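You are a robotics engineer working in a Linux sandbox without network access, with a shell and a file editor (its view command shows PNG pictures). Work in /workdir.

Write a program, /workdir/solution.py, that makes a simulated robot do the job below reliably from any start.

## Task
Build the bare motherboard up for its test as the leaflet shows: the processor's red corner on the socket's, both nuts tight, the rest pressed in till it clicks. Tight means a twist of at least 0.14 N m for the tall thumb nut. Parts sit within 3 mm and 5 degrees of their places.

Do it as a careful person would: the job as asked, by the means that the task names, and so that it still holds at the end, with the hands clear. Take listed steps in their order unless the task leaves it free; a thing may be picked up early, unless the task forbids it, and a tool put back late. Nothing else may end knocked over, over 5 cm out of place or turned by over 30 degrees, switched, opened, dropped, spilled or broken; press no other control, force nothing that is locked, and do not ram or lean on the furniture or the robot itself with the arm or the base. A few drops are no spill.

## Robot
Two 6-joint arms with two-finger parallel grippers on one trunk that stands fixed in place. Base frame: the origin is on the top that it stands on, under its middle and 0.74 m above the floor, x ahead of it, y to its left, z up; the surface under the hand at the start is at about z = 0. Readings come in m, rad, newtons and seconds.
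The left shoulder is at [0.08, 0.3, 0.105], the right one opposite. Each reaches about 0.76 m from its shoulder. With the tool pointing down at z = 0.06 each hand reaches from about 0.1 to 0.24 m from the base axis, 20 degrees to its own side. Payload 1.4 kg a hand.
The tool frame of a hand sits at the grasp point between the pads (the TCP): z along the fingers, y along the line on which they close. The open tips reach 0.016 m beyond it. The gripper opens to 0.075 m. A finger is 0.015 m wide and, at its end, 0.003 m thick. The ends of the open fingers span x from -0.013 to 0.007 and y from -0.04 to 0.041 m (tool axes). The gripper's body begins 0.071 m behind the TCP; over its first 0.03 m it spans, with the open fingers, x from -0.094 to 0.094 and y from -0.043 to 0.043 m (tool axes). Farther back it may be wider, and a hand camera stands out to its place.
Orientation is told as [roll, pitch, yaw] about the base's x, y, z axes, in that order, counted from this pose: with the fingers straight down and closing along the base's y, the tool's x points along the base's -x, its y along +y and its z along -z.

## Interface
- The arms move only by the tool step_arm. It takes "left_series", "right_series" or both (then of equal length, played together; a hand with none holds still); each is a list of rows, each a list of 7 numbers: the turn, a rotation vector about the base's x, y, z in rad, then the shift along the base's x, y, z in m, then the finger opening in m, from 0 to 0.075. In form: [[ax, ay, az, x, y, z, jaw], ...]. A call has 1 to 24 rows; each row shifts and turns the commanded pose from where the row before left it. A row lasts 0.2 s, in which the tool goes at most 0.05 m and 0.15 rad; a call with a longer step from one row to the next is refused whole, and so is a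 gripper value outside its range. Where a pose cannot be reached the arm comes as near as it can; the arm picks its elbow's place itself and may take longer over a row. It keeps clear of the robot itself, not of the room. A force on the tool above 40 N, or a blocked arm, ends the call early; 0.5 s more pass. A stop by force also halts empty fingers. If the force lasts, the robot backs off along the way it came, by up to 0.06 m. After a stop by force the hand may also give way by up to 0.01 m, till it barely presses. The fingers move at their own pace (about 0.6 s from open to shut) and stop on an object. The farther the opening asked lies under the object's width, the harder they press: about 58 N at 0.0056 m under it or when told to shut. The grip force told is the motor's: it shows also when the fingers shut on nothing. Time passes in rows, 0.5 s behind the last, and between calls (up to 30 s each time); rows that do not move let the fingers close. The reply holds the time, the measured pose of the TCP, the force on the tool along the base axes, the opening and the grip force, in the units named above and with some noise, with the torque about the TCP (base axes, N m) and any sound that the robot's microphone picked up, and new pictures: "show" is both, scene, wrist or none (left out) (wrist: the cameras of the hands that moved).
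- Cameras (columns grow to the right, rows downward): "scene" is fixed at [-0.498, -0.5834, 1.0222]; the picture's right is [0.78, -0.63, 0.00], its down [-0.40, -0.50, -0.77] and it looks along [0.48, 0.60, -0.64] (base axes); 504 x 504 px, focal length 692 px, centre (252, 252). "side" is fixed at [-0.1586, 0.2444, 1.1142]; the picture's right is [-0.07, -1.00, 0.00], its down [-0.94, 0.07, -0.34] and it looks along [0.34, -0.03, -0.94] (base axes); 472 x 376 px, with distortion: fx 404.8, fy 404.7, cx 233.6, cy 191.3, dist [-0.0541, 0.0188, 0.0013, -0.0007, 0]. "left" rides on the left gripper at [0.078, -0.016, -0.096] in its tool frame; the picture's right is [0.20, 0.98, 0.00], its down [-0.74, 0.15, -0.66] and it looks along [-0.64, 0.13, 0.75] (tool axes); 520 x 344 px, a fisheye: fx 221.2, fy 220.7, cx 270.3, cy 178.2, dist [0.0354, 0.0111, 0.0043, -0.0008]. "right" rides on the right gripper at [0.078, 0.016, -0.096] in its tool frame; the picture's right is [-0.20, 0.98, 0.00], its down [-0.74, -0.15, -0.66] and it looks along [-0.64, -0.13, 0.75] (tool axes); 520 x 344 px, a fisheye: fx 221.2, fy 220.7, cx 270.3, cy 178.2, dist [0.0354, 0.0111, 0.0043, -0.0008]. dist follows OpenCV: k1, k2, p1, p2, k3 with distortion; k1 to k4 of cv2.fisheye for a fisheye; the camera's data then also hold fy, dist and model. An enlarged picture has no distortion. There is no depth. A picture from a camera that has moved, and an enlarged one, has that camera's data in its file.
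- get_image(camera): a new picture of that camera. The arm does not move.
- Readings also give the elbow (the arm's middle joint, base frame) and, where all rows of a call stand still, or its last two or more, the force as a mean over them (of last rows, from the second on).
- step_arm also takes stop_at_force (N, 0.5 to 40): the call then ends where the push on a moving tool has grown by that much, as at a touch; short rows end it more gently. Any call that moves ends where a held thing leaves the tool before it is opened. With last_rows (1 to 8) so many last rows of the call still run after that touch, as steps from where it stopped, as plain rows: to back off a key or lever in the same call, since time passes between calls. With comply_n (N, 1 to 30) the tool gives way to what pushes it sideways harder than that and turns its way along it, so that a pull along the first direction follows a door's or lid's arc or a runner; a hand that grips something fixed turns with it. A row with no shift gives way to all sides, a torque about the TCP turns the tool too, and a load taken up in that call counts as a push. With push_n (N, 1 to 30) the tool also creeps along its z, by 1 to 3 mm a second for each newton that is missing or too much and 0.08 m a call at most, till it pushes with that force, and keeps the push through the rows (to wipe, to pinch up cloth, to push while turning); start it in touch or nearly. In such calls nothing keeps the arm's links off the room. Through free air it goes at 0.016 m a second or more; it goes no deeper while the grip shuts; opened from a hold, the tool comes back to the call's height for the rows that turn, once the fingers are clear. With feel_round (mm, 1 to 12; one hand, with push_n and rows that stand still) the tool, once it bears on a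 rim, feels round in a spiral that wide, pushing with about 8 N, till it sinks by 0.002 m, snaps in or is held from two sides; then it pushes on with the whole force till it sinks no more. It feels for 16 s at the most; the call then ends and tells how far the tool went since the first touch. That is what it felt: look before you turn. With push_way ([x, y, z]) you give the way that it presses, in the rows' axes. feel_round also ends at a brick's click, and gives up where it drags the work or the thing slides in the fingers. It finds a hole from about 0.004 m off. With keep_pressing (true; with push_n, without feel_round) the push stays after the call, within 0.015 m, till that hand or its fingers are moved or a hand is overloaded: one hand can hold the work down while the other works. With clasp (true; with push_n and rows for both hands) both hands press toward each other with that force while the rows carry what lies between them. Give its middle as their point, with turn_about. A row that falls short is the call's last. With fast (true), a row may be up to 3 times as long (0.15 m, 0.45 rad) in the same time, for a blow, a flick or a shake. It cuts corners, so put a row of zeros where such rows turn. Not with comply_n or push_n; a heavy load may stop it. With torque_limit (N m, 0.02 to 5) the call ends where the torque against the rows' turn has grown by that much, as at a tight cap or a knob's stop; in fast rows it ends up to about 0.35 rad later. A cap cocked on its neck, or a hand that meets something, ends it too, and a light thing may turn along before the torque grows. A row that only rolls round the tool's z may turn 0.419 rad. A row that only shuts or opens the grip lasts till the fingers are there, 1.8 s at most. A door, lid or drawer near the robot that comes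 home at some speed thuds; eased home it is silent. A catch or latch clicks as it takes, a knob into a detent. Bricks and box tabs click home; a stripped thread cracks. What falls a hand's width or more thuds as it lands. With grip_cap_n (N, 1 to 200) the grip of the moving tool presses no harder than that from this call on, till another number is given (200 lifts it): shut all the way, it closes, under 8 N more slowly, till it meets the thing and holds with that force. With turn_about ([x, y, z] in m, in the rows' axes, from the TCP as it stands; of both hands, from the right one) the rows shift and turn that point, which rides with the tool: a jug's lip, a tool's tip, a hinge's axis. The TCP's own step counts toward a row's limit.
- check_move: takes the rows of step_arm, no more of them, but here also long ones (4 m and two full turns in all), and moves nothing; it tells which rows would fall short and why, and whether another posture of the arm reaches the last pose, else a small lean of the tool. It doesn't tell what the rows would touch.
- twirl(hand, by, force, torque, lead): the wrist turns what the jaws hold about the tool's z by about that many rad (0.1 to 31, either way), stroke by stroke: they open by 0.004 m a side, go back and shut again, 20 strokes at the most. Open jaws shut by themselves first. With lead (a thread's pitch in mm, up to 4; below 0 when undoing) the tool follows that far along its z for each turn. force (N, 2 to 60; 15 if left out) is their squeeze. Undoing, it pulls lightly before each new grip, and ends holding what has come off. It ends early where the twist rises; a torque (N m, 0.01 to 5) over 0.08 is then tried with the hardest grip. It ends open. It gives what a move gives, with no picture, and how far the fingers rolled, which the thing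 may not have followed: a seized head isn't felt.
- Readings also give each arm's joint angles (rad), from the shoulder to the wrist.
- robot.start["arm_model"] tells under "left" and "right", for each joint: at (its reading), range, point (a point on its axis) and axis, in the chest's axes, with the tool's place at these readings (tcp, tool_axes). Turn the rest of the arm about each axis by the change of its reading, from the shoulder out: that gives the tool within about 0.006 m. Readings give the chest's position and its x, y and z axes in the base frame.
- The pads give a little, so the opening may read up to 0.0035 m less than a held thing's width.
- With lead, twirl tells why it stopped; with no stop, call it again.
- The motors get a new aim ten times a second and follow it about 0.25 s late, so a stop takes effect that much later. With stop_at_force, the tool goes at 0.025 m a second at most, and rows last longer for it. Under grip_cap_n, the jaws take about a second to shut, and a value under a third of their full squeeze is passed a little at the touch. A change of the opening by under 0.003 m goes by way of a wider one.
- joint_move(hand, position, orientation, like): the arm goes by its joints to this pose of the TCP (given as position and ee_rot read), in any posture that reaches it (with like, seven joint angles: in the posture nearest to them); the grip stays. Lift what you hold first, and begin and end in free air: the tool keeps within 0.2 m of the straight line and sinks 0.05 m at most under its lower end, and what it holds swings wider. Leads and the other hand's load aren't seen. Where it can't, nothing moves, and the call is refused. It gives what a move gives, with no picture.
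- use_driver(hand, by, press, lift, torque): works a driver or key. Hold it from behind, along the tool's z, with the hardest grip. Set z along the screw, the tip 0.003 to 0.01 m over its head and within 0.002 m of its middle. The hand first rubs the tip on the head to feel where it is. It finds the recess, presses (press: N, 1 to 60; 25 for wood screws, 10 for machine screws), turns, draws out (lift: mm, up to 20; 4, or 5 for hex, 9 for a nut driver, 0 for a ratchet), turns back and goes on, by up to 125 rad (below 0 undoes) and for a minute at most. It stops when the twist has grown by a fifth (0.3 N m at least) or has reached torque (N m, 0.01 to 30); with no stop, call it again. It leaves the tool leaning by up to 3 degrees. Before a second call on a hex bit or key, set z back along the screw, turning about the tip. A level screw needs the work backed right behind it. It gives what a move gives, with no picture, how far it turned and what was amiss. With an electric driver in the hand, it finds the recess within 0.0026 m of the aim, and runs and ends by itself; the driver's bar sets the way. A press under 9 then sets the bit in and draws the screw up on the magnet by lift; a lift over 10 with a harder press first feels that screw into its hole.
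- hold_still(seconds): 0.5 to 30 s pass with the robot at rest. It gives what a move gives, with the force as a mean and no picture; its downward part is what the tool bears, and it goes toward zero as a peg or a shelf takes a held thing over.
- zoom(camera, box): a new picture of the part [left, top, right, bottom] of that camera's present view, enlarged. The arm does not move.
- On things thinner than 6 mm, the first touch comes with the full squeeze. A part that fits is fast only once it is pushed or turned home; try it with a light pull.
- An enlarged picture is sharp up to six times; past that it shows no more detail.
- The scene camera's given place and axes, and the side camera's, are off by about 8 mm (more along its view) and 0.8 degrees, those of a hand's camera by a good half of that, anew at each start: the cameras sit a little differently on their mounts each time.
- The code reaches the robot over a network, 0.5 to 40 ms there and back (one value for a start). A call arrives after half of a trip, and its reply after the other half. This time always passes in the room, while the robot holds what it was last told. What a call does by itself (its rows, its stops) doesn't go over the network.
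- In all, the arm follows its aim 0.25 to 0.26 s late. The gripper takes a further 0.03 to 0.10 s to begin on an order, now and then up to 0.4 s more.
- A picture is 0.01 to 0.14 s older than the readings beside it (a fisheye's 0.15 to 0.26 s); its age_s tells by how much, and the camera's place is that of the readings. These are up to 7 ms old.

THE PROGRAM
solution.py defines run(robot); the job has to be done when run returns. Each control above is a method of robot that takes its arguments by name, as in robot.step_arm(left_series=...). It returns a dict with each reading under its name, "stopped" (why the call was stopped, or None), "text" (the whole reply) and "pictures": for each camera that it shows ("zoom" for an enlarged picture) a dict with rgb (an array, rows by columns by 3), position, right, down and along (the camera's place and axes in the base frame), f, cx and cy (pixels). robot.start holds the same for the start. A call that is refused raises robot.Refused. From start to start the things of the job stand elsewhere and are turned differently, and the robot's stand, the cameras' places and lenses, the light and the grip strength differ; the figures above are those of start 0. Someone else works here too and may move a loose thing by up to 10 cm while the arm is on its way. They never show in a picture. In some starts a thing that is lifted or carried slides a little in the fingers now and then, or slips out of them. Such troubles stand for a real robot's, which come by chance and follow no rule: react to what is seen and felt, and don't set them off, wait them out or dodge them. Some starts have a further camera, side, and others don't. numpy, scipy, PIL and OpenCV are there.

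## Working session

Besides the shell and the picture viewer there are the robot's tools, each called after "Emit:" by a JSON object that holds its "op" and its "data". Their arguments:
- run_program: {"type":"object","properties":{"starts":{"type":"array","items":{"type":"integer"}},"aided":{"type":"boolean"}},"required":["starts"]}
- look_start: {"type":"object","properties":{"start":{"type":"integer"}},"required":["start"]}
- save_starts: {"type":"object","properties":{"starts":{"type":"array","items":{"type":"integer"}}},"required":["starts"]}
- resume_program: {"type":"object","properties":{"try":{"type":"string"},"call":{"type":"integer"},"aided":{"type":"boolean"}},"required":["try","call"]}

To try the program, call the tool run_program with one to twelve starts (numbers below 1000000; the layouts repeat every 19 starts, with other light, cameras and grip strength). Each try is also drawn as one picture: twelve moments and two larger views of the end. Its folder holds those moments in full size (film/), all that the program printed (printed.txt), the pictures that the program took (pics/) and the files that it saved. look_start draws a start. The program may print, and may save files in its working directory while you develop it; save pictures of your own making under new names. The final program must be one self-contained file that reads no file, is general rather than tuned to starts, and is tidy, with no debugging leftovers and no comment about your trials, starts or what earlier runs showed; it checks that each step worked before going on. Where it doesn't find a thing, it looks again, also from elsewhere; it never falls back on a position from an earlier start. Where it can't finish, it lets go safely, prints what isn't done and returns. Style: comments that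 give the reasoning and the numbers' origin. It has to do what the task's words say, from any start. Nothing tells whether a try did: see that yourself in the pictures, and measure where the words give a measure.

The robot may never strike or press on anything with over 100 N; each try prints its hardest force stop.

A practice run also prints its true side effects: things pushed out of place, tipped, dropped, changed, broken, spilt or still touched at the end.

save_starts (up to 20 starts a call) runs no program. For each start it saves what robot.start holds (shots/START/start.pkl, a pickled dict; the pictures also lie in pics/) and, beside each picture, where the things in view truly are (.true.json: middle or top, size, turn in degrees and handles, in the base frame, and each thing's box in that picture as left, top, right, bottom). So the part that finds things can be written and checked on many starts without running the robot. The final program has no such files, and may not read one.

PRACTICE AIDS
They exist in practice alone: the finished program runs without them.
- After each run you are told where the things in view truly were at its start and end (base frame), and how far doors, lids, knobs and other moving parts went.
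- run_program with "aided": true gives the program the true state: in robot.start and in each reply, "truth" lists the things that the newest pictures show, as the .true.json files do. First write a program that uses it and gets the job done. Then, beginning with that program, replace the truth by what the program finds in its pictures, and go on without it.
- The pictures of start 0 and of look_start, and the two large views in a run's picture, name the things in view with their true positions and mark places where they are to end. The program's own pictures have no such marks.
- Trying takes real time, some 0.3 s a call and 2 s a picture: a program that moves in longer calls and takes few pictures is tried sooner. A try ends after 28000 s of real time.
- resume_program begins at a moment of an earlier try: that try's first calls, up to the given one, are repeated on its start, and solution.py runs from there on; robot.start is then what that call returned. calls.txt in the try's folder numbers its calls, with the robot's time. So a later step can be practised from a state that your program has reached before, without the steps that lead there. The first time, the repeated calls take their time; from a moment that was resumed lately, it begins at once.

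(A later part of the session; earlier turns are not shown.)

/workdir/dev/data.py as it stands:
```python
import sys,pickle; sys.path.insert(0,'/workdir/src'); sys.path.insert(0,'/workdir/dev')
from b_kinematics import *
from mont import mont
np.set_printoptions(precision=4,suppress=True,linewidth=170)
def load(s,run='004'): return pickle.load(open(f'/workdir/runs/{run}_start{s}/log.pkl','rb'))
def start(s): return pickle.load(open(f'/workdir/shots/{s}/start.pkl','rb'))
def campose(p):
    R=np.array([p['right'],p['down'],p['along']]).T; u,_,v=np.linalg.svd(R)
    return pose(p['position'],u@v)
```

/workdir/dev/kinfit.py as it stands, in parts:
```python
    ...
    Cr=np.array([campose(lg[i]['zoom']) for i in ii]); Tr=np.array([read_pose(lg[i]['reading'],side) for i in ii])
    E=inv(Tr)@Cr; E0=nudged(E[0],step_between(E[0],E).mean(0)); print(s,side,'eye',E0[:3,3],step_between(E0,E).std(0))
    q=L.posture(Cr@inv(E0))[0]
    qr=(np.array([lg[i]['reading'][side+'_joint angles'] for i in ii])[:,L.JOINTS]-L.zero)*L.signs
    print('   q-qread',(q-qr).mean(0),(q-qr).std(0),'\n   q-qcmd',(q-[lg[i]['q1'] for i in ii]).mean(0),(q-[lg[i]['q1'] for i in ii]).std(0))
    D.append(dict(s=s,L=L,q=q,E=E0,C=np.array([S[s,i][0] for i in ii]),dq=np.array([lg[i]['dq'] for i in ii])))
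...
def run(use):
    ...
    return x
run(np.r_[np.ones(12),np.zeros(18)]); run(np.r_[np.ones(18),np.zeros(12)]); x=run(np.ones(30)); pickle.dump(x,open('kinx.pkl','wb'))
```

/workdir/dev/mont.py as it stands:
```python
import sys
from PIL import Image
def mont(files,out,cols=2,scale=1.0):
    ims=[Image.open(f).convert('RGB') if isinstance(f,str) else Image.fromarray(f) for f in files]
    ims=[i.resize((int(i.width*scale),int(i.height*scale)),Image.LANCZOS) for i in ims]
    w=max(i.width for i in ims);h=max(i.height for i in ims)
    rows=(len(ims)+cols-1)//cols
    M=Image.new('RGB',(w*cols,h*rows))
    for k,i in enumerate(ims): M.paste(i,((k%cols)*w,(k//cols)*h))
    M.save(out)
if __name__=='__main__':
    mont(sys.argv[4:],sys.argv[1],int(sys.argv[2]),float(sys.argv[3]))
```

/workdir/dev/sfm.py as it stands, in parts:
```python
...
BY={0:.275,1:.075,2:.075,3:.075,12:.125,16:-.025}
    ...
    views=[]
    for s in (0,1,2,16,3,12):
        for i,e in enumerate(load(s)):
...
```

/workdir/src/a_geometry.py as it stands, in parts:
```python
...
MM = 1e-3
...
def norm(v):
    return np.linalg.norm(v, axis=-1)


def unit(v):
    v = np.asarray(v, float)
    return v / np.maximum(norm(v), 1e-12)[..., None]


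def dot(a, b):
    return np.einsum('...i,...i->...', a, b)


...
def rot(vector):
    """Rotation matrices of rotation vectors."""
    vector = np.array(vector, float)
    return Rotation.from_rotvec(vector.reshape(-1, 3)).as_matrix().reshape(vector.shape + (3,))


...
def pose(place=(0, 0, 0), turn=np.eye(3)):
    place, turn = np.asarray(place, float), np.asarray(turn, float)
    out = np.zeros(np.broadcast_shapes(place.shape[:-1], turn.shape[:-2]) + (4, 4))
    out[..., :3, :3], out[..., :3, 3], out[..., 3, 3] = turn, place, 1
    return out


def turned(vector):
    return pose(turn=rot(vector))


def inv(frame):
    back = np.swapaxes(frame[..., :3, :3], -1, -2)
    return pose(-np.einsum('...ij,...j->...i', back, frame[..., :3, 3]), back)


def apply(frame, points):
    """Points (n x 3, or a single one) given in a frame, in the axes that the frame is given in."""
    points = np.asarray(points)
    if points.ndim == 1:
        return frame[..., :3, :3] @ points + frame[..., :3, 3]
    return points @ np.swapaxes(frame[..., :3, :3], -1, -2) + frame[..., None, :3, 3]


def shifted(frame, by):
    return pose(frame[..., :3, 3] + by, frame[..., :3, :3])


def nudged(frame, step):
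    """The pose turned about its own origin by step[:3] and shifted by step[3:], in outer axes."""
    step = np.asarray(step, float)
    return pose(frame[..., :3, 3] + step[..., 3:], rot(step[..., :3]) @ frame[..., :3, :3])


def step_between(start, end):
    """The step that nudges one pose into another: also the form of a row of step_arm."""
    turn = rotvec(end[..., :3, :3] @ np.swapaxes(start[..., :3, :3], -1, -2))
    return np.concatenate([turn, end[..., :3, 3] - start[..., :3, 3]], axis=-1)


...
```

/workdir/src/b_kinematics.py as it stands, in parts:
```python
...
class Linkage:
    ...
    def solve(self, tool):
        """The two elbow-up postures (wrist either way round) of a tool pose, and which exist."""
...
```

View /tmp/a.png

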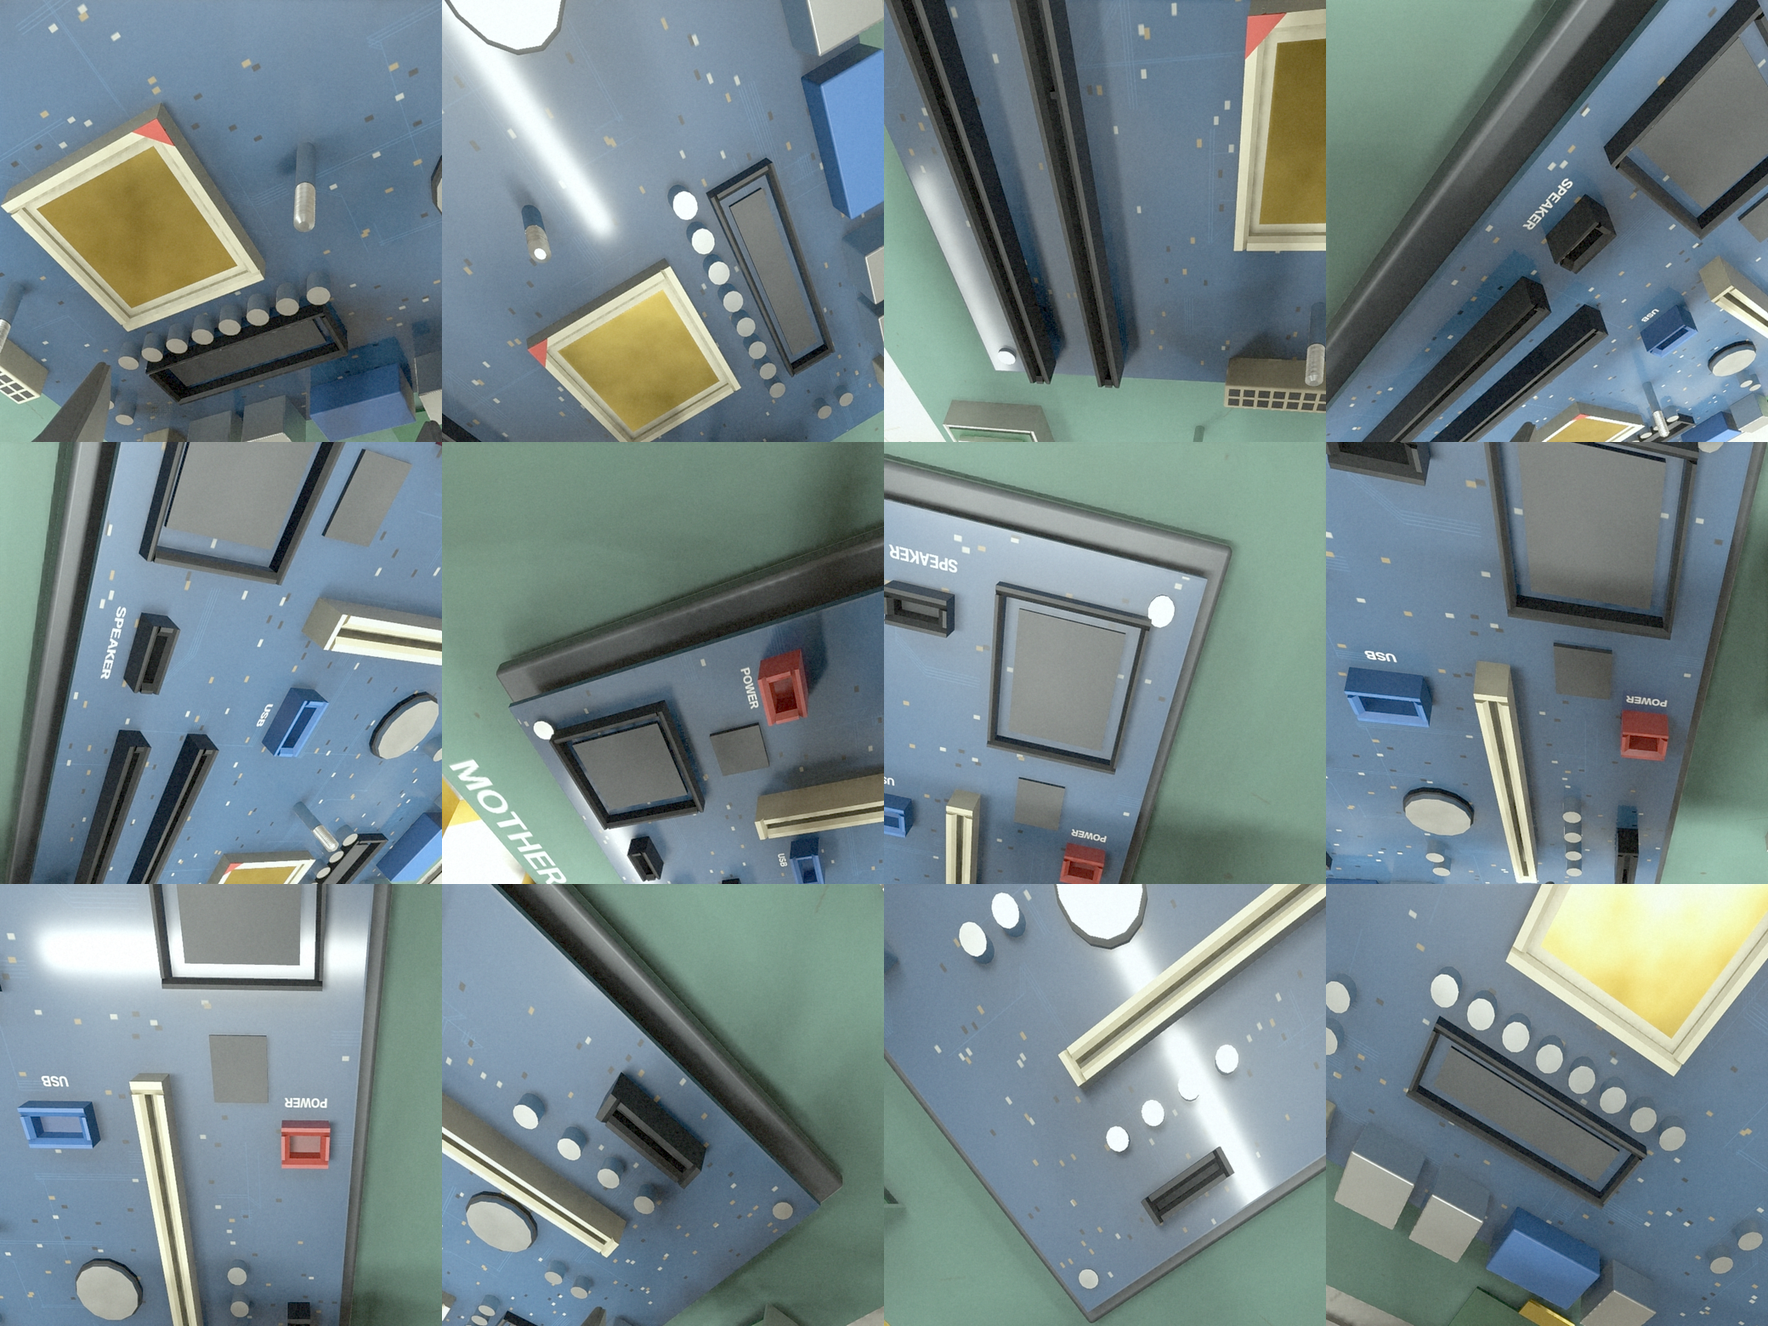

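```bash
cd /workdir && cat > src/c_shapes.py <<'E'
from b_kinematics import *
from scipy.spatial import ConvexHull


# ---------------------------------------------------------------------------------------------
# Shapes: everything is built of convex solids. Sizes are given in mm and kept in m.
# ---------------------------------------------------------------------------------------------

COLOURS = ['mat', 'table', 'black', 'white', 'metal', 'red', 'gold', 'purple', 'green', 'blue',
           'wood']


class Solid:
    """The convex hull of some corners. A fillet rounds its edges; a soft one can't be gripped."""

    def __init__(self, corners, colour, fillet=0.0, soft=False):
        self.corners = np.array(corners, float) * MM
        self.colour, self.fillet, self.soft = COLOURS.index(colour), fillet * MM, soft
        self.hull = ConvexHull(self.corners)
        self.planes = np.unique(self.hull.equations.round(9), axis=0)

    def edges(self):
        """Each edge's two ends and the normals of its two faces."""
        normals = self.hull.equations[:, :3]
        for face, others in enumerate(self.hull.neighbors):
            for k, other in enumerate(others):
                if face < other and normals[face] @ normals[other] < 0.9999:
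                    ends = np.delete(self.hull.simplices[face], k)
                    yield self.corners[ends], normals[[face, other]]


def box(x0, x1, y0, y1, z0, z1, colour, **more):
    return [Solid(list(itertools.product((x0, x1), (y0, y1), (z0, z1))), colour, **more)]


def block(x, y, length, width, z0, z1, colour, **more):
    return box(x - length / 2, x + length / 2, y - width / 2, y + width / 2, z0, z1, colour, **more)


def prism(outline, z0, z1, colour, **more):
    return [Solid([(x, y, z) for x, y in outline for z in (z0, z1)], colour, **more)]


def rod(x, y, diameter, z0, z1, colour, **more):
    angles = np.arange(20) * np.pi / 10
    ring = diameter / 2 * 1.008 * np.c_[np.cos(angles), np.sin(angles)]  # as large as the circle
    return prism(ring + [x, y], z0, z1, colour, **more)


def rim(x, y, length, width, wall, z0, z1, colour):
    """Four walls round an open rectangle of this outer size."""
    walls = []
    for way in (-1, 1):
        walls += block(x + way * (length - wall) / 2, y, wall, width, z0, z1, colour)
        walls += block(x, y + way * (width - wall) / 2, length - 2 * wall, wall, z0, z1, colour)
    return walls


class Shape:
    """A rigid set of solids, with points along its edges at the given spacing (mm)."""

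    def __init__(self, solids, spacing=1.0):
        self.solids = solids
        self.corners = np.concatenate([s.corners for s in solids])
        self.lows = np.array([s.corners.min(0) for s in solids], np.float32)
        self.highs = np.array([s.corners.max(0) for s in solids], np.float32)
        self.middle = (self.corners.min(0) + self.corners.max(0)) / 2
        self.radius = norm(self.corners - self.middle).max()
        self.colours = np.array([s.colour for s in solids])
        self.planes = np.tile([0, 0, 0, -1.0], (len(solids), max(len(s.planes) for s in solids), 1))
        for k, solid in enumerate(solids):
            self.planes[k, :len(solid.planes)] = solid.planes
        self.sample_edges(spacing * MM)

    def colour_at(self, points):
        """The colour of the solid that each point lies in, or -1 in the open."""
        found = np.full(len(points), -1)
        for solid, low, high in zip(self.solids, self.lows, self.highs):
            near = np.flatnonzero(((points > low) & (points < high)).all(1))
            inside = (points[near] @ solid.planes[:, :3].T + solid.planes[:, 3] < 0).all(1)
            found[near[inside]] = solid.colour
        return found

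    def sample_edges(self, spacing):
        rows = []
        for k, solid in enumerate(self.solids):
            for (a, b), normals in solid.edges():
                length = norm(b - a) - 2 * solid.fillet
                count = int(length / spacing + 0.8)
                along = solid.fillet + (np.arange(count)[:, None] + 0.5) / max(count, 1) * length
                rest = np.r_[unit(b - a), normals.ravel(), solid.fillet, k]
                rows.append(np.c_[a + along * unit(b - a), np.tile(rest, (len(along), 1))])
        rows = np.random.default_rng(0).permutation(np.concatenate(rows))
        # An edge shows unless it is buried, or is a seam between flush solids of one colour.
        points, first, second = rows[:, :3], rows[:, 6:9], rows[:, 9:12]
        around = np.array([self.colour_at(points + 0.02 * MM * unit(a * first + b * second))
                           for a, b in ((1, 1), (1, -1), (-1, 1))])
        smooth = dot(first, second) > 0.8
        filled = (around >= 0).sum(0)
        seam = (filled == 1) & (around.max(0) == self.colours[rows[:, 13].astype(int)])
        keep = np.where(smooth, around[0] < 0, (filled < 3) & ~seam)
        rows = rows[keep]
        self.edge_points, self.edge_ways = rows[:, :3], rows[:, 3:6]
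        self.edge_normals = rows[:, 6:12].reshape(-1, 2, 3)
        self.edge_fillets, self.edge_solids = rows[:, 12], rows[:, 13].astype(int)
        self.edge_rounded = smooth[keep] | (self.edge_fillets > 0)

    def hides(self, points, eye, margin=-0.04 * MM):
        """Which points the solids, grown by the margin, hide from the eye (all in own axes)."""
        hidden = np.zeros(len(points), bool)
        rays = eye - points
        start, pace = points.astype(np.float32), (1 / (rays + 1e-12)).astype(np.float32)
        enter, leave = np.float32(0), np.float32(1)
        for k in range(3):
            a = (self.lows[:, k] - np.float32(margin) - start[:, k, None]) * pace[:, k, None]
            b = (self.highs[:, k] + np.float32(margin) - start[:, k, None]) * pace[:, k, None]
            enter, leave = np.maximum(enter, np.minimum(a, b)), np.minimum(leave, np.maximum(a, b))
        ray, solid = np.nonzero(enter < leave)
        planes = self.planes[solid]
        height = dot(planes[..., :3], points[ray, None]) + planes[..., 3] - margin
        climb = dot(planes[..., :3], rays[ray, None]) + 1e-15
        enter = np.where(climb < 0, -height / climb, 0).max(1, initial=0)
        leave = np.where(climb > 0, -height / climb, 1).min(1, initial=1)
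        hidden[ray[enter < leave]] = True
        return hidden

    def facing_edges(self, eye):
        """The edge points that face the eye: their numbers, places and which are on an outline."""
        sight = eye - self.edge_points
        faces = (dot(self.edge_normals, sight[:, None]) > 0).sum(1)
        index = np.flatnonzero((faces == 1) | ((faces == 2) & ~self.edge_rounded))
        corner = self.edge_normals[index].sum(1)
        graze = unit(np.cross(self.edge_ways[index], sight[index]))
        graze *= np.sign(dot(graze, corner))[:, None]
        points = self.edge_points[index] + self.edge_fillets[index, None] * (graze - corner)
        return index, points, faces[index] == 1
E
cat > dev/fit0.py <<'E'
from data import *
from c_shapes import *
class View:
    def __init__(s,p,C):
        s.rgb=p['rgb']; s.f=p['f']; s.c=np.array([p['cx']-.5,p['cy']-.5]); s.pose=C; s.size=np.array(s.rgb.shape[1::-1])
    @property
    def tone(s): return cv2.GaussianBlur(np.log(s.rgb.astype(np.float32)+25),(0,0),.7)
    def pix(s,P):
        c=apply(inv(s.pose),P); return s.c+s.f*c[...,:2]/np.maximum(c[...,2:],1e-3)
def lines(v,m,F,n=500):
    eye=apply(inv(F),v.pose[:3,3]); idx,P,sil=m.facing_edges(eye)
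    uv=v.pix(apply(F,P)); k=np.flatnonzero(((uv>3)&(uv<v.size-4)).all(1))[:2*n]; k=k[~m.hides(m.edge_points[idx[k]],eye)][:n]
    idx,P,sil,uv=idx[k],apply(F,P[k]),sil[k],uv[k]
    pl=np.cross(P-v.pose[:3,3],m.edge_ways[idx]@F[:3,:3].T); pl*=np.sign(dot(pl,m.edge_normals[idx].sum(1)@F[:3,:3].T)+1e-15)[:,None]
    pc=pl@v.pose[:3,:3]; sc=norm(pc[:,:2]); nrm=pc[:,:2]/sc[:,None]; depth=(P-v.pose[:3,3])@v.pose[:3,2]
    g=pl*(v.f/depth/sc)[:,None]
    return idx,uv,nrm,np.c_[np.cross(P-F[:3,3],g),g],sil
def peaks(tone,uv,nrm,R,K=4):
    s=np.arange(-R-1,R+2); t=nrm[:,::-1]*[1,-1]
    at=(uv[:,None]+nrm[:,None]*s[None,:,None]).astype(np.float32)
    a,b,c=[cv2.remap(tone,at+(k*t[:,None]).astype(np.float32),None,cv2.INTER_LINEAR,borderMode=cv2.BORDER_REPLICATE) for k in(-1.5,0,1.5)]
    pr=(a+b+c)/3; g=norm(pr[:,2:]-pr[:,:-2])/2; g=np.maximum(g-.5*norm(a-c)[:,1:-1]/3,0)
    l,m,r=g[:,:-2],g[:,1:-1],g[:,2:]; pk=np.where((m>l)&(m>=r),m,0); off=s[2:-2]+.5*(l-r)/np.minimum(l+r-2*m,-1e-6)
    o=np.argsort(-pk,1)[:,:K]; st=np.take_along_axis(pk,o,1); return np.where(st>0,np.take_along_axis(off,o,1),0),st**2/(st**2+.05**2)
def assign(off,st,pred,sig):
    w=st*np.exp(-.5*((off-pred[...,None])/sig)**2); tot=w.sum(-1); return (w*off).sum(-1)/(tot+1e-9),tot/(tot+.15)
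def fit(v,m,F,sd=(.03,.003),ranges=(16,8,4),n=500,starts=0,tone=None):
    tone=v.tone if tone is None else tone; F0=F; sd=np.repeat(sd,3) if len(sd)==2 else np.array(sd); Pi=np.diag(1/sd**2); rng=np.random.default_rng(0)
    for R in ranges:
        idx,uv,nrm,J,sil=lines(v,m,F,n)
        if len(idx)<10: return F,0
        off,st=peaks(tone,uv,nrm,R,4 if R<20 else 7); d0=step_between(F0,F)
        d=np.zeros((1,6)); sg=np.geomspace(R/2,max(R/8,.7),8)
        if starts and R==ranges[0]: d=np.r_[d,rng.normal(size=(starts,6))*sd]; sg=np.geomspace(R/5,max(R/16,.7),10)
        for sig in sg:
            tg,w=assign(off,st,d@J.T,sig); W=w/(sig**2*4)
            H=np.einsum('mn,ni,nj->mij',W,J,J,optimize=True)+Pi; d=np.linalg.solve(H,((W*tg)@J-Pi@d0)[...,None])[...,0]
        b=np.argmax(w.sum(1)); F=nudged(F,d[b])
    return F,w[b].mean()
def draw(v,m,F,scale=1,gamma=.6):
    im=cv2.resize(((v.rgb/255)**gamma*255).astype(np.uint8),None,fx=scale,fy=scale,interpolation=cv2.INTER_CUBIC)
    for u in lines(v,m,F,3000)[1]:
        u=np.round((u+.5)*scale-.5).astype(int); im[u[1]:u[1]+2,u[0]:u[0]+1]=(255,0,255)
    return im
def calibrate(solids,items,spacing,groups=None,rounds=(8,6,4,4,4,4),n=900,fixed=(),prior=2.):
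    """items: [view, frame]; adjusts bounding boxes of the solids (groups: lists of solid numbers scaled together)."""
    groups=groups or [[k] for k in range(len(solids))]; gid=np.zeros(len(solids),int)
    for g,ks in enumerate(groups): gid[ks]=g
    def bb(): return np.array([[np.concatenate([solids[k].corners for k in ks]).min(0),np.concatenate([solids[k].corners for k in ks]).max(0)] for ks in groups])
    B0=bb(); NP=len(groups)*6
    for R in rounds:
        m=Shape(solids,spacing); B=bb(); H=np.zeros((NP,NP)); b=np.zeros(NP); qs=[]
        for it in items:
            v=it[0]; tone=v.tone; it[1],q=fit(v,m,it[1],(.02,.003),(R,),n,tone=tone); F=it[1]; qs.append(q)
            idx,uv,nrm,J,sil=lines(v,m,F,n)
            if len(idx)<10: continue
            off,st=peaks(tone,uv,nrm,R); tg,w=assign(off,st,np.zeros(len(off)),R/2.5)
            g=gid[m.edge_solids[idx]]; fr=(m.edge_points[idx]-B[g,0])/(B[g,1]-B[g,0]); Jl=J[:,3:]@F[:3,:3]
            A=np.zeros((len(idx),NP)); rr=np.arange(len(idx))
            for k in range(3): A[rr,g*6+2*k]=Jl[:,k]*(1-fr[:,k]); A[rr,g*6+2*k+1]=Jl[:,k]*fr[:,k]
            Hp=np.linalg.inv((J.T*w)@J+np.diag(1/np.repeat([.02,.003],3)**2)); C=(A.T*w)@J
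            H+=(A.T*w)@A-C@Hp@C.T; b+=(A.T*w)@tg-C@Hp@((J.T*w)@tg)
        P=np.full(NP,1/(prior*MM)**2)
        for g,k in fixed: P[g*6+k]=1e16
        H+=np.diag(P); b-=P*(B-B0).transpose(0,2,1).ravel()
        for g in range(len(groups)):
            for k in range(3):
                if B0[g,1,k]-B0[g,0,k]<.35*MM: i=g*6+2*k; H[i:i+2,i:i+2]+=1e14*np.array([[1,-1],[-1,1]])
        d=np.linalg.solve(H,b).reshape(-1,3,2).transpose(0,2,1); B1=B+d; B1[:,1]=np.maximum(B1[:,1],B1[:,0]+.05*MM)
        for k,s in enumerate(solids):
            g=gid[k]; c=B1[g,0]+(s.corners-B[g,0])/(B[g,1]-B[g,0])*(B1[g,1]-B1[g,0]); solids[k]=Solid(c/MM,COLOURS[s.colour],s.fillet/MM,s.soft)
    sd=np.sqrt(np.diag(np.linalg.inv(H))).reshape(-1,6)/MM; print('quality',np.round(np.percentile(qs,[0,25,50,100]),2))
    for g,(lo,hi) in enumerate(bb()/MM):
        c=(lo+hi)/2; z=hi-lo
        print(f"{g} {COLOURS[solids[groups[g][0]].colour]}: c({c[0]:.2f},{c[1]:.2f}) s({z[0]:.2f},{z[1]:.2f}) z({lo[2]:.2f},{hi[2]:.2f})",''.join('?' if a>.4 else '.' for a in sd[g]))
    return solids
def grouped(lst):
    S=[];G=[]
    for l in lst: G.append(list(range(len(S),len(S)+len(l)))); S+=l
    return S,G
E
cat > dev/cal_board.py <<'E'
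from fit0 import *
from sfm import BY
S=pickle.load(open('sfm.pkl','rb')); x=pickle.load(open('kinx.pkl','rb')); G=pose([x[3]-.0007,x[4],.026],rot([0,0,x[2]]))
P=26
lst=[block(0,0,202,240,12,20,'black',fillet=2),block(0,0,190,228,P-1.6,P,'blue'),
 block(6,-40.5,45,45,P,P+5,'white'),rim(54.5,-40.5,20,61,2,P,P+4,'black'),rim(-68,85,37,37,2,P,P+4,'black'),
 block(-52.5,-41,7,138,P,P+8,'black'),block(-75.5,-41,7,138,P,P+8,'black'),block(12,62,8,90,P,P+11,'white'),block(46,100,8,26,P,P+11,'black'),
 block(-18,101,10,13,P,P+8,'red'),block(-22,35.5,9,17,P,P+8,'blue'),block(-78,49.5,8,15,P,P+8,'black'),
 block(86.5,13.5,16,16,P,P+16,'metal',fillet=1),block(85.5,-15,14,30,P,P+12,'blue',fillet=1),block(86.5,-46,16,14,P,P+16,'metal',fillet=1),block(86.5,-68,16,16,P,P+15,'metal',fillet=1),block(86.5,-93,16,12,P,P+16,'white',fillet=1),
 block(9.5,-108.5,52,10,P,P+13,'white'),block(-34,83,14,14,P,P+1,'black'),block(-68,85,27,27,P,P+1,'black'),block(54.5,-40.5,11,50,P,P+1,'black'),rod(27.5,35.5,21,P,P+3,'metal'),
 rod(6,3.5,4,P,55,'metal'),rod(6,-84.5,4,P,55,'metal')]
lst+=[rod(38.5,-8.7-9*k,6,P,P+7,'metal') for k in range(8)]+[rod(a,79,6,P,P+7,'metal') for a in(19.5,31.5,43.5,55.5)]+[rod(a,b,6,P,P+7,'metal') for a,b in((50,29.3),(60,29.3),(51.5,-92.5),(61.5,-92.5))]
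lst+=[rod(a,b,6,P,P+1.5,'metal') for a in(-88,88) for b in (-106,106)]
solids,groups=grouped(lst); m=Shape(solids,1.5); items=[]; keys=[]
for s in (0,1,2,16):
    lg=load(s)
    for i in range(20):
        if (s,i) in S and S[s,i][1]>=20:
            C=S[s,i][0].copy(); C[:3,3]*=1+x[6]; items.append([View(lg[i]['zoom'],G@C),np.eye(4)]); keys.append((s,i))
solids=calibrate(solids,items,1.5,groups,rounds=(8,8,6,6,4,4,3,3),n=1500,fixed=[(1,5),(1,0),(1,2),(1,3)])
m=Shape(solids,1.5)
pickle.dump((solids,{k:inv(it[1])@it[0].pose for k,it in zip(keys,items)}),open('board0.pkl','wb'))
mont([draw(items[k][0],m,items[k][1],1.7) for k in (3,30)],'/tmp/a.png',2)
E
cd dev && time python3 cal_board.py
```

```text
quality [0.37 0.67 0.69 0.74]
0 black: c(0.39,-0.02) s(199.55,236.84) z(13.09,19.24) ......
1 blue: c(0.21,-0.00) s(190.42,228.00) z(25.99,26.04) ......
2 white: c(6.29,-39.83) s(44.07,44.10) z(26.47,32.33) ......
3 black: c(54.60,-39.84) s(18.30,60.40) z(27.04,27.79) ......
4 black: c(-67.37,85.50) s(36.20,36.28) z(26.50,30.22) ......
5 black: c(-51.39,-39.99) s(5.61,138.00) z(25.27,33.97) ......
6 black: c(-74.33,-40.19) s(5.82,138.29) z(25.18,33.76) ......
7 white: c(13.16,62.30) s(6.98,89.83) z(26.01,34.77) ......
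8 black: c(45.47,99.37) s(6.88,26.21) z(26.10,37.53) ......
9 red: c(-17.72,100.44) s(9.70,12.70) z(26.56,34.15) ......
10 blue: c(-21.54,35.74) s(8.59,16.76) z(26.06,33.81) ......
11 black: c(-77.34,49.67) s(6.69,14.55) z(25.86,33.44) ......
12 metal: c(86.62,13.92) s(17.21,15.83) z(25.82,41.41) ......
13 blue: c(86.72,-13.96) s(17.03,29.86) z(26.07,38.47) ......
14 metal: c(86.69,-45.74) s(17.02,15.91) z(25.54,42.31) ......
15 metal: c(86.66,-67.61) s(17.11,17.89) z(25.89,42.31) ......
16 white: c(86.66,-91.52) s(17.23,11.96) z(26.00,41.45) ....?.
17 white: c(10.06,-107.00) s(51.42,8.98) z(26.27,36.77) ......
18 black: c(-33.65,83.51) s(14.33,14.28) z(27.12,27.26) ......
19 black: c(-67.37,85.52) s(28.12,26.17) z(27.06,27.45) ......
20 black: c(54.67,-38.56) s(14.52,52.75) z(27.58,27.63) ......
21 metal: c(27.97,35.80) s(20.20,19.99) z(26.00,30.10) ....?.
22 metal: c(6.14,3.98) s(3.27,3.36) z(25.88,52.34) ......
23 metal: c(6.23,-83.53) s(3.97,3.81) z(26.43,54.01) ......
24 metal: c(39.05,-7.97) s(6.17,6.03) z(26.39,32.12) ......
25 metal: c(39.03,-16.94) s(6.19,6.03) z(26.49,32.20) ......
26 metal: c(39.08,-25.89) s(6.21,6.06) z(26.32,32.23) ......
27 metal: c(39.09,-34.87) s(6.25,6.13) z(26.36,32.18) ......
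28 metal: c(39.07,-43.79) s(6.37,6.03) z(26.59,32.17) ......
29 metal: c(39.09,-52.71) s(6.16,6.05) z(26.32,32.30) ......
30 metal: c(39.01,-61.67) s(6.34,6.01) z(26.32,32.27) ......
31 metal: c(39.02,-70.62) s(6.02,6.08) z(26.35,32.15) ......
32 metal: c(20.08,79.57) s(6.07,6.02) z(26.14,32.24) ......
33 metal: c(32.01,79.55) s(6.18,5.98) z(26.33,32.17) ......
34 metal: c(43.93,79.55) s(6.15,5.96) z(26.15,32.23) ......
35 metal: c(55.88,79.56) s(6.19,5.99) z(26.33,32.16) ......
36 metal: c(49.96,29.85) s(6.16,5.98) z(26.20,32.13) ......
37 metal: c(59.89,29.86) s(6.22,5.97) z(26.36,32.13) ......
38 metal: c(51.92,-91.52) s(6.07,6.01) z(26.38,32.16) ......
39 metal: c(61.86,-91.48) s(6.07,5.98) z(26.43,32.18) ......
40 metal: c(-87.37,-105.54) s(5.75,6.31) z(27.43,27.79) ......
41 metal: c(-87.22,105.47) s(6.09,6.22) z(27.74,27.82) ......
42 metal: c(87.93,-105.40) s(6.03,5.94) z(27.56,27.61) ......
43 metal: c(87.49,105.38) s(5.98,5.89) z(27.86,27.99) ......
real	0m13.072s
user	0m23.713s
sys	0m0.179s
```

View /tmp/a.png

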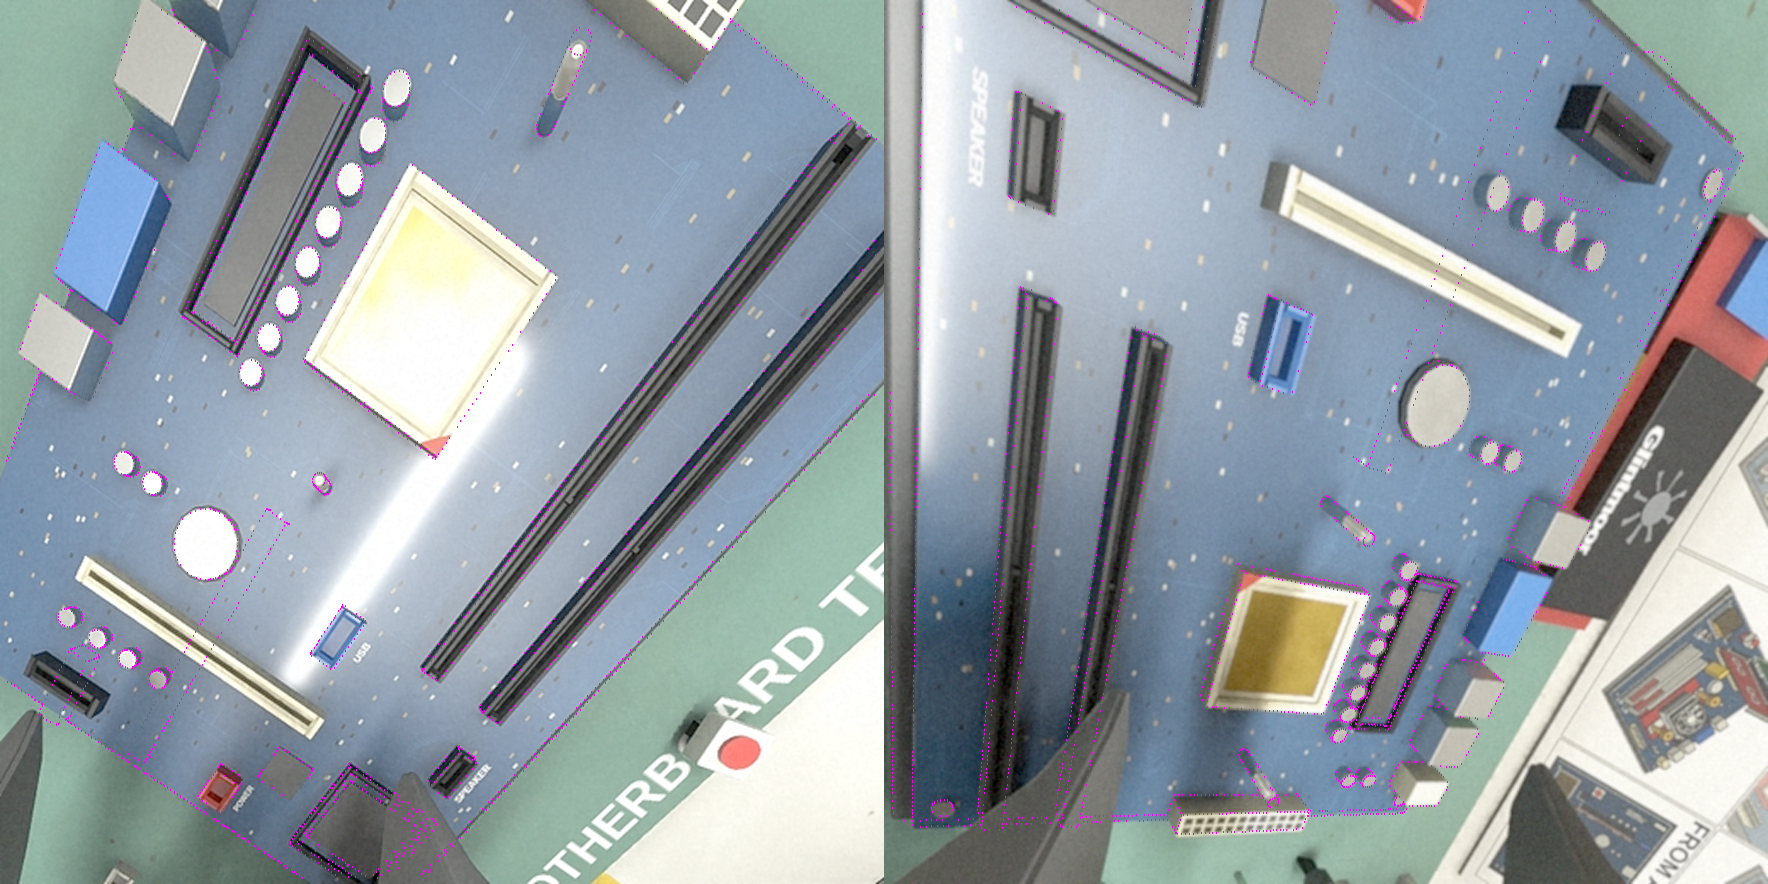

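```bash
cd /workdir/dev && cat > cal_board2.py <<'E'
from fit0 import *
from sfm import BY
_,CP=pickle.load(open('board0.pkl','rb'))
P=26
lst=[block(0,0,202,240,12,20,'black',fillet=2),block(0,0,192,230,P-1.6,P,'blue'),
 block(6,-40,44.3,44.3,P,P+6,'white'),rim(55,-40,18.4,60.4,2,P,P+4,'black'),rim(-68,86,36.4,36.4,2,P,P+4,'black'),
 block(-52,-40,6,138.5,P,P+7.5,'black'),block(-75,-40,6,138.5,P,P+7.5,'black'),block(12,62,90,8,P,P+11,'white'),block(46,100,26,8,P,P+11,'black'),
 block(-18,101,9.7,12.7,P,P+8,'red'),block(-22,36,8.7,16.7,P,P+8,'blue'),block(-78,50,6.7,14.7,P,P+8,'black'),
 block(87,14,17,16,P,P+15,'metal',fillet=.6),block(87,-14,17,30,P,P+12,'blue',fillet=.6),block(87,-46,17,16,P,P+16,'metal',fillet=.6),block(87,-68,17,18,P,P+16,'metal',fillet=.6),block(87,-92,17,12,P,P+15,'white',fillet=.6),
 block(10,-107.5,52,9,P,P+10.5,'white'),block(-34,84,14,14,P,P+1,'black'),block(-68,86,26,26,P,P+1,'black'),block(55,-40,10,50,P,P+1,'black'),rod(28,36,20,P,P+3.8,'metal'),
 rod(6,4,4,P,53,'metal'),rod(6,-84,4,P,53,'metal'),block(6,-40,34,34,P+3.5,P+3.6,'gold')]
lst[2]=rim(6,-40,44.3,44.3,3,P,P+6,'white')
n0=len(lst)
lst+=[sum([rod(39,-8-9*k,6.1,P,P+6,'metal') for k in range(8)]+[rod(a,80,6.1,P,P+6,'metal') for a in(20,32,44,56)]+[rod(a,b,6.1,P,P+6,'metal') for a,b in((50,30),(60,30),(52,-92),(62,-92))],[])]
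lst+=[sum([rod(a,b,6,P,P+1.5,'metal') for a in(-88,88) for b in (-106,106)],[])]
solids,groups=grouped(lst); m=Shape(solids,1.0); items=[]; keys=[]
for s in (0,1,2,16,3,12):
    lg=load(s); last=np.eye(4)
    for i,e in enumerate(lg):
        if (s,i) in CP:
            C=CP[s,i].copy(); C[:3,3]=(C[:3,3]-[.00025,0,.0263])*1.0056+[0,0,.026]
        elif e['tag'].startswith('board'):
            C=shifted(campose(e['zoom']),[-.33,-BY[s],0]); best=(None,0)
            v=View(e['zoom'],C); tone=v.tone; rng=np.random.default_rng(0)
            for tr in range(60):
                v.pose=C@last@turned(rng.normal(size=3)*(.04 if tr>5 else .005*tr)); F,q=fit(v,m,np.eye(4),(.02,.003),(40,16,8,4),300,20,tone)
                if q>best[1]: best=(inv(F)@v.pose,q)
                if q>.5: break
            if best[1]<.42: print('fail',s,i,best[1]); continue
            last=inv(C)@best[0]; C=best[0]
        else: continue
        items.append([View(e['zoom'],C),np.eye(4)]); keys.append((s,i))
solids=calibrate(solids,items,1.0,groups,rounds=(8,8,6,6,4,4,3,3),n=1500,fixed=[(n0,k) for k in (0,1,2,3,5)])
m=Shape(solids,1.0)
pickle.dump((solids,{k:inv(it[1])@it[0].pose for k,it in zip(keys,items)}),open('board1.pkl','wb'))
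E
time python3 cal_board2.py
python3 - <<'E'
import re
s=open('/workdir/dev/kinfit.py').read()
s=s.replace("S=pickle.load(open('sfm.pkl','rb'))","S={k:(shifted(c,[0,0,-.022]),99) for k,c in pickle.load(open('board1.pkl','rb'))[1].items()}").replace("print(s,side,'eye'","0 and print(s,side,'eye'").replace("print('   q-qread'","0 and print('   q-qread'").replace("for s in (0,1,2,16):","for s in (0,1,2,16,3,12):").replace("run(np.r_[np.ones(18),np.zeros(12)]); ","")
open('/workdir/dev/kinfit.py','w').write(s)
E
OMP_NUM_THREADS=1 python3 kinfit.py
```

```text
quality [0.4  0.7  0.72 0.8 ]
0 black: c(0.10,-0.06) s(200.60,238.01) z(13.23,18.80) ......
1 blue: c(-0.02,-0.01) s(191.34,229.28) z(25.73,25.78) ......
2 white: c(6.07,-39.97) s(44.27,44.21) z(26.24,32.13) ......
3 black: c(55.01,-40.03) s(18.36,60.51) z(26.34,30.12) ......
4 black: c(-67.93,86.05) s(36.47,36.48) z(26.40,30.42) ......
5 black: c(-51.76,-40.05) s(5.78,138.47) z(25.37,34.13) ......
6 black: c(-74.90,-40.09) s(5.83,138.47) z(25.48,34.20) ......
7 white: c(12.01,62.01) s(90.02,7.90) z(26.14,36.99) ......
8 black: c(46.00,99.97) s(26.92,7.64) z(26.14,36.70) ......
9 red: c(-17.89,101.02) s(9.81,12.76) z(26.11,33.92) ......
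10 blue: c(-21.98,35.99) s(9.09,16.77) z(26.12,33.85) ......
11 black: c(-77.97,50.03) s(6.75,14.67) z(26.02,33.63) ......
12 metal: c(86.91,13.97) s(16.97,15.88) z(25.69,41.10) ......
13 blue: c(86.96,-14.01) s(16.93,29.92) z(25.92,38.05) ......
14 metal: c(86.90,-46.01) s(17.00,15.89) z(25.71,42.02) ......
15 metal: c(86.91,-67.99) s(17.03,17.88) z(25.78,41.96) ......
16 white: c(86.93,-92.01) s(17.02,11.97) z(25.85,41.03) ......
17 white: c(9.93,-107.55) s(51.92,9.13) z(26.24,36.85) ......
18 black: c(-34.01,84.02) s(14.37,14.26) z(27.24,27.29) ......
19 black: c(-67.98,86.04) s(28.18,26.28) z(27.32,27.43) ......
20 black: c(55.20,-39.95) s(10.92,50.14) z(27.59,27.77) ......
21 metal: c(27.92,35.98) s(20.15,20.09) z(25.44,29.93) ......
22 metal: c(6.11,3.99) s(3.43,3.96) z(26.00,50.94) ....?.
23 metal: c(6.03,-83.93) s(3.99,3.47) z(26.02,51.76) ......
24 gold: c(6.04,-39.99) s(33.86,33.89) z(29.98,30.08) ......
25 metal: c(41.00,-6.00) s(48.15,178.15) z(26.12,32.00) ......
26 metal: c(0.06,0.02) s(182.00,218.09) z(27.38,27.50) ......
G [-0.0027  0.0053  0.0022  0.0028  0.0005  0.0045  0.0044]
0 rms deg/mm [0.1524 0.1875 0.1258 0.493  0.5939 0.7268]
1 rms deg/mm [0.2717 0.2591 0.1297 1.0807 1.3493 1.8194]
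2 rms deg/mm [0.3985 0.3241 0.1767 1.4756 0.6375 1.6575]
16 rms deg/mm [0.2271 0.2377 0.1174 0.9138 0.7848 0.6548]
3 rms deg/mm [0.2908 0.5615 0.2027 1.4216 2.3683 2.0023]
12 rms deg/mm [0.3715 0.7757 0.2131 0.5732 1.4327 1.1944]
G [-0.0021  0.0124  0.0032  0.0001  0.001   0.0021 -0.0009]
0 rms deg/mm [0.1094 0.1682 0.0742 0.4131 0.5837 0.5998]
  off [ 0.5132 -0.5827  1.1524 -1.5662  1.6318  3.7454] eye [-0.2618  0.2644  0.0128] [-2.3641  2.1495 -0.8563] 
  comp [-0.      0.1128 -0.0694  0.421   1.2554  0.0766] dir [-0.0775 -0.0552 -0.0793 -0.0244 -0.0073 -0.0339] 
  play [ 0.     -0.207   0.3949  0.1151 -0.0046  0.0412]
1 rms deg/mm [0.3268 0.2061 0.0797 0.551  1.2631 0.6307]
  off [ 0.8679  1.7242 -2.7543  2.3551 -0.3717  2.0995] eye [-0.2209 -0.1302  0.0555] [-1.6822 -0.2119  8.1308] 
  comp [ 0.     -0.0884  0.28   -0.2611  1.3643  0.0538] dir [-0.1099 -0.0402  0.0327 -0.0582  0.0718 -0.0223] 
  play [ 0.      0.5593 -0.786   0.7084 -0.0013  0.0469]
2 rms deg/mm [0.3684 0.35   0.0787 1.2792 0.6242 0.9692]
  off [ 0.6463 -1.2113  3.5266 -2.8265  2.3202 -1.3609] eye [0.1261 0.612  0.0457] [-8.9745 -2.8807 -2.0561] 
  comp [ 0.      0.131  -0.3773  0.42    1.43    0.008 ] dir [-0.0965 -0.0699 -0.0795 -0.0113  0.0521 -0.102 ] 
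  play [ 0.     -0.4131  0.9046  0.0623 -0.0432 -0.0545]
16 rms deg/mm [0.1951 0.2143 0.1147 0.4875 0.3298 0.4845]
  off [-0.4212  0.4318 -0.8301  0.293  -0.2286  1.4435] eye [0.0017 0.4025 0.0693] [-1.8082 -1.6039 -1.6254] 
  comp [ 0.      0.0303  0.1729  0.1156  0.7635 -0.0036] dir [-0.1353 -0.0032 -0.0089 -0.0344 -0.0421 -0.0233] 
  play [-0.      0.1543 -0.2911  0.0069 -0.0094  0.0212]
3 rms deg/mm [0.2619 0.527  0.1802 1.1976 2.1118 1.3159]
  off [ 0.1541  1.2281 -2.3422  0.6001 -1.0775 -0.1438] eye [-0.2399 -0.0277 -0.0408] [ 4.0265  0.9624 -2.5353] 
  comp [-0.     -0.0192  0.548  -1.3139  0.0539 -0.0117] dir [-0.1332 -0.0139  0.0004  0.0233  0.042   0.0307] 
  play [ 0.      0.4182 -0.7056  0.2814  0.013   0.0777]
12 rms deg/mm [0.3816 0.7158 0.2152 0.7532 1.4981 0.5862]
  off [-0.599  -1.4517  1.838  -1.8769 -0.3442  0.2721] eye [-0.3833  0.4907  0.0183] [ 3.7363 -0.7844 -6.7275] 
  comp [ 0.      0.1427 -0.2163  0.3013  1.6674  0.1232] dir [-0.0556 -0.0087 -0.1054 -0.1815  0.0846 -0.0483] 
  play [-0.     -0.4843  0.5887  0.1571  0.1628  0.2497]
real	0m27.864s
user	0m49.402s
sys	0m0.167s
```

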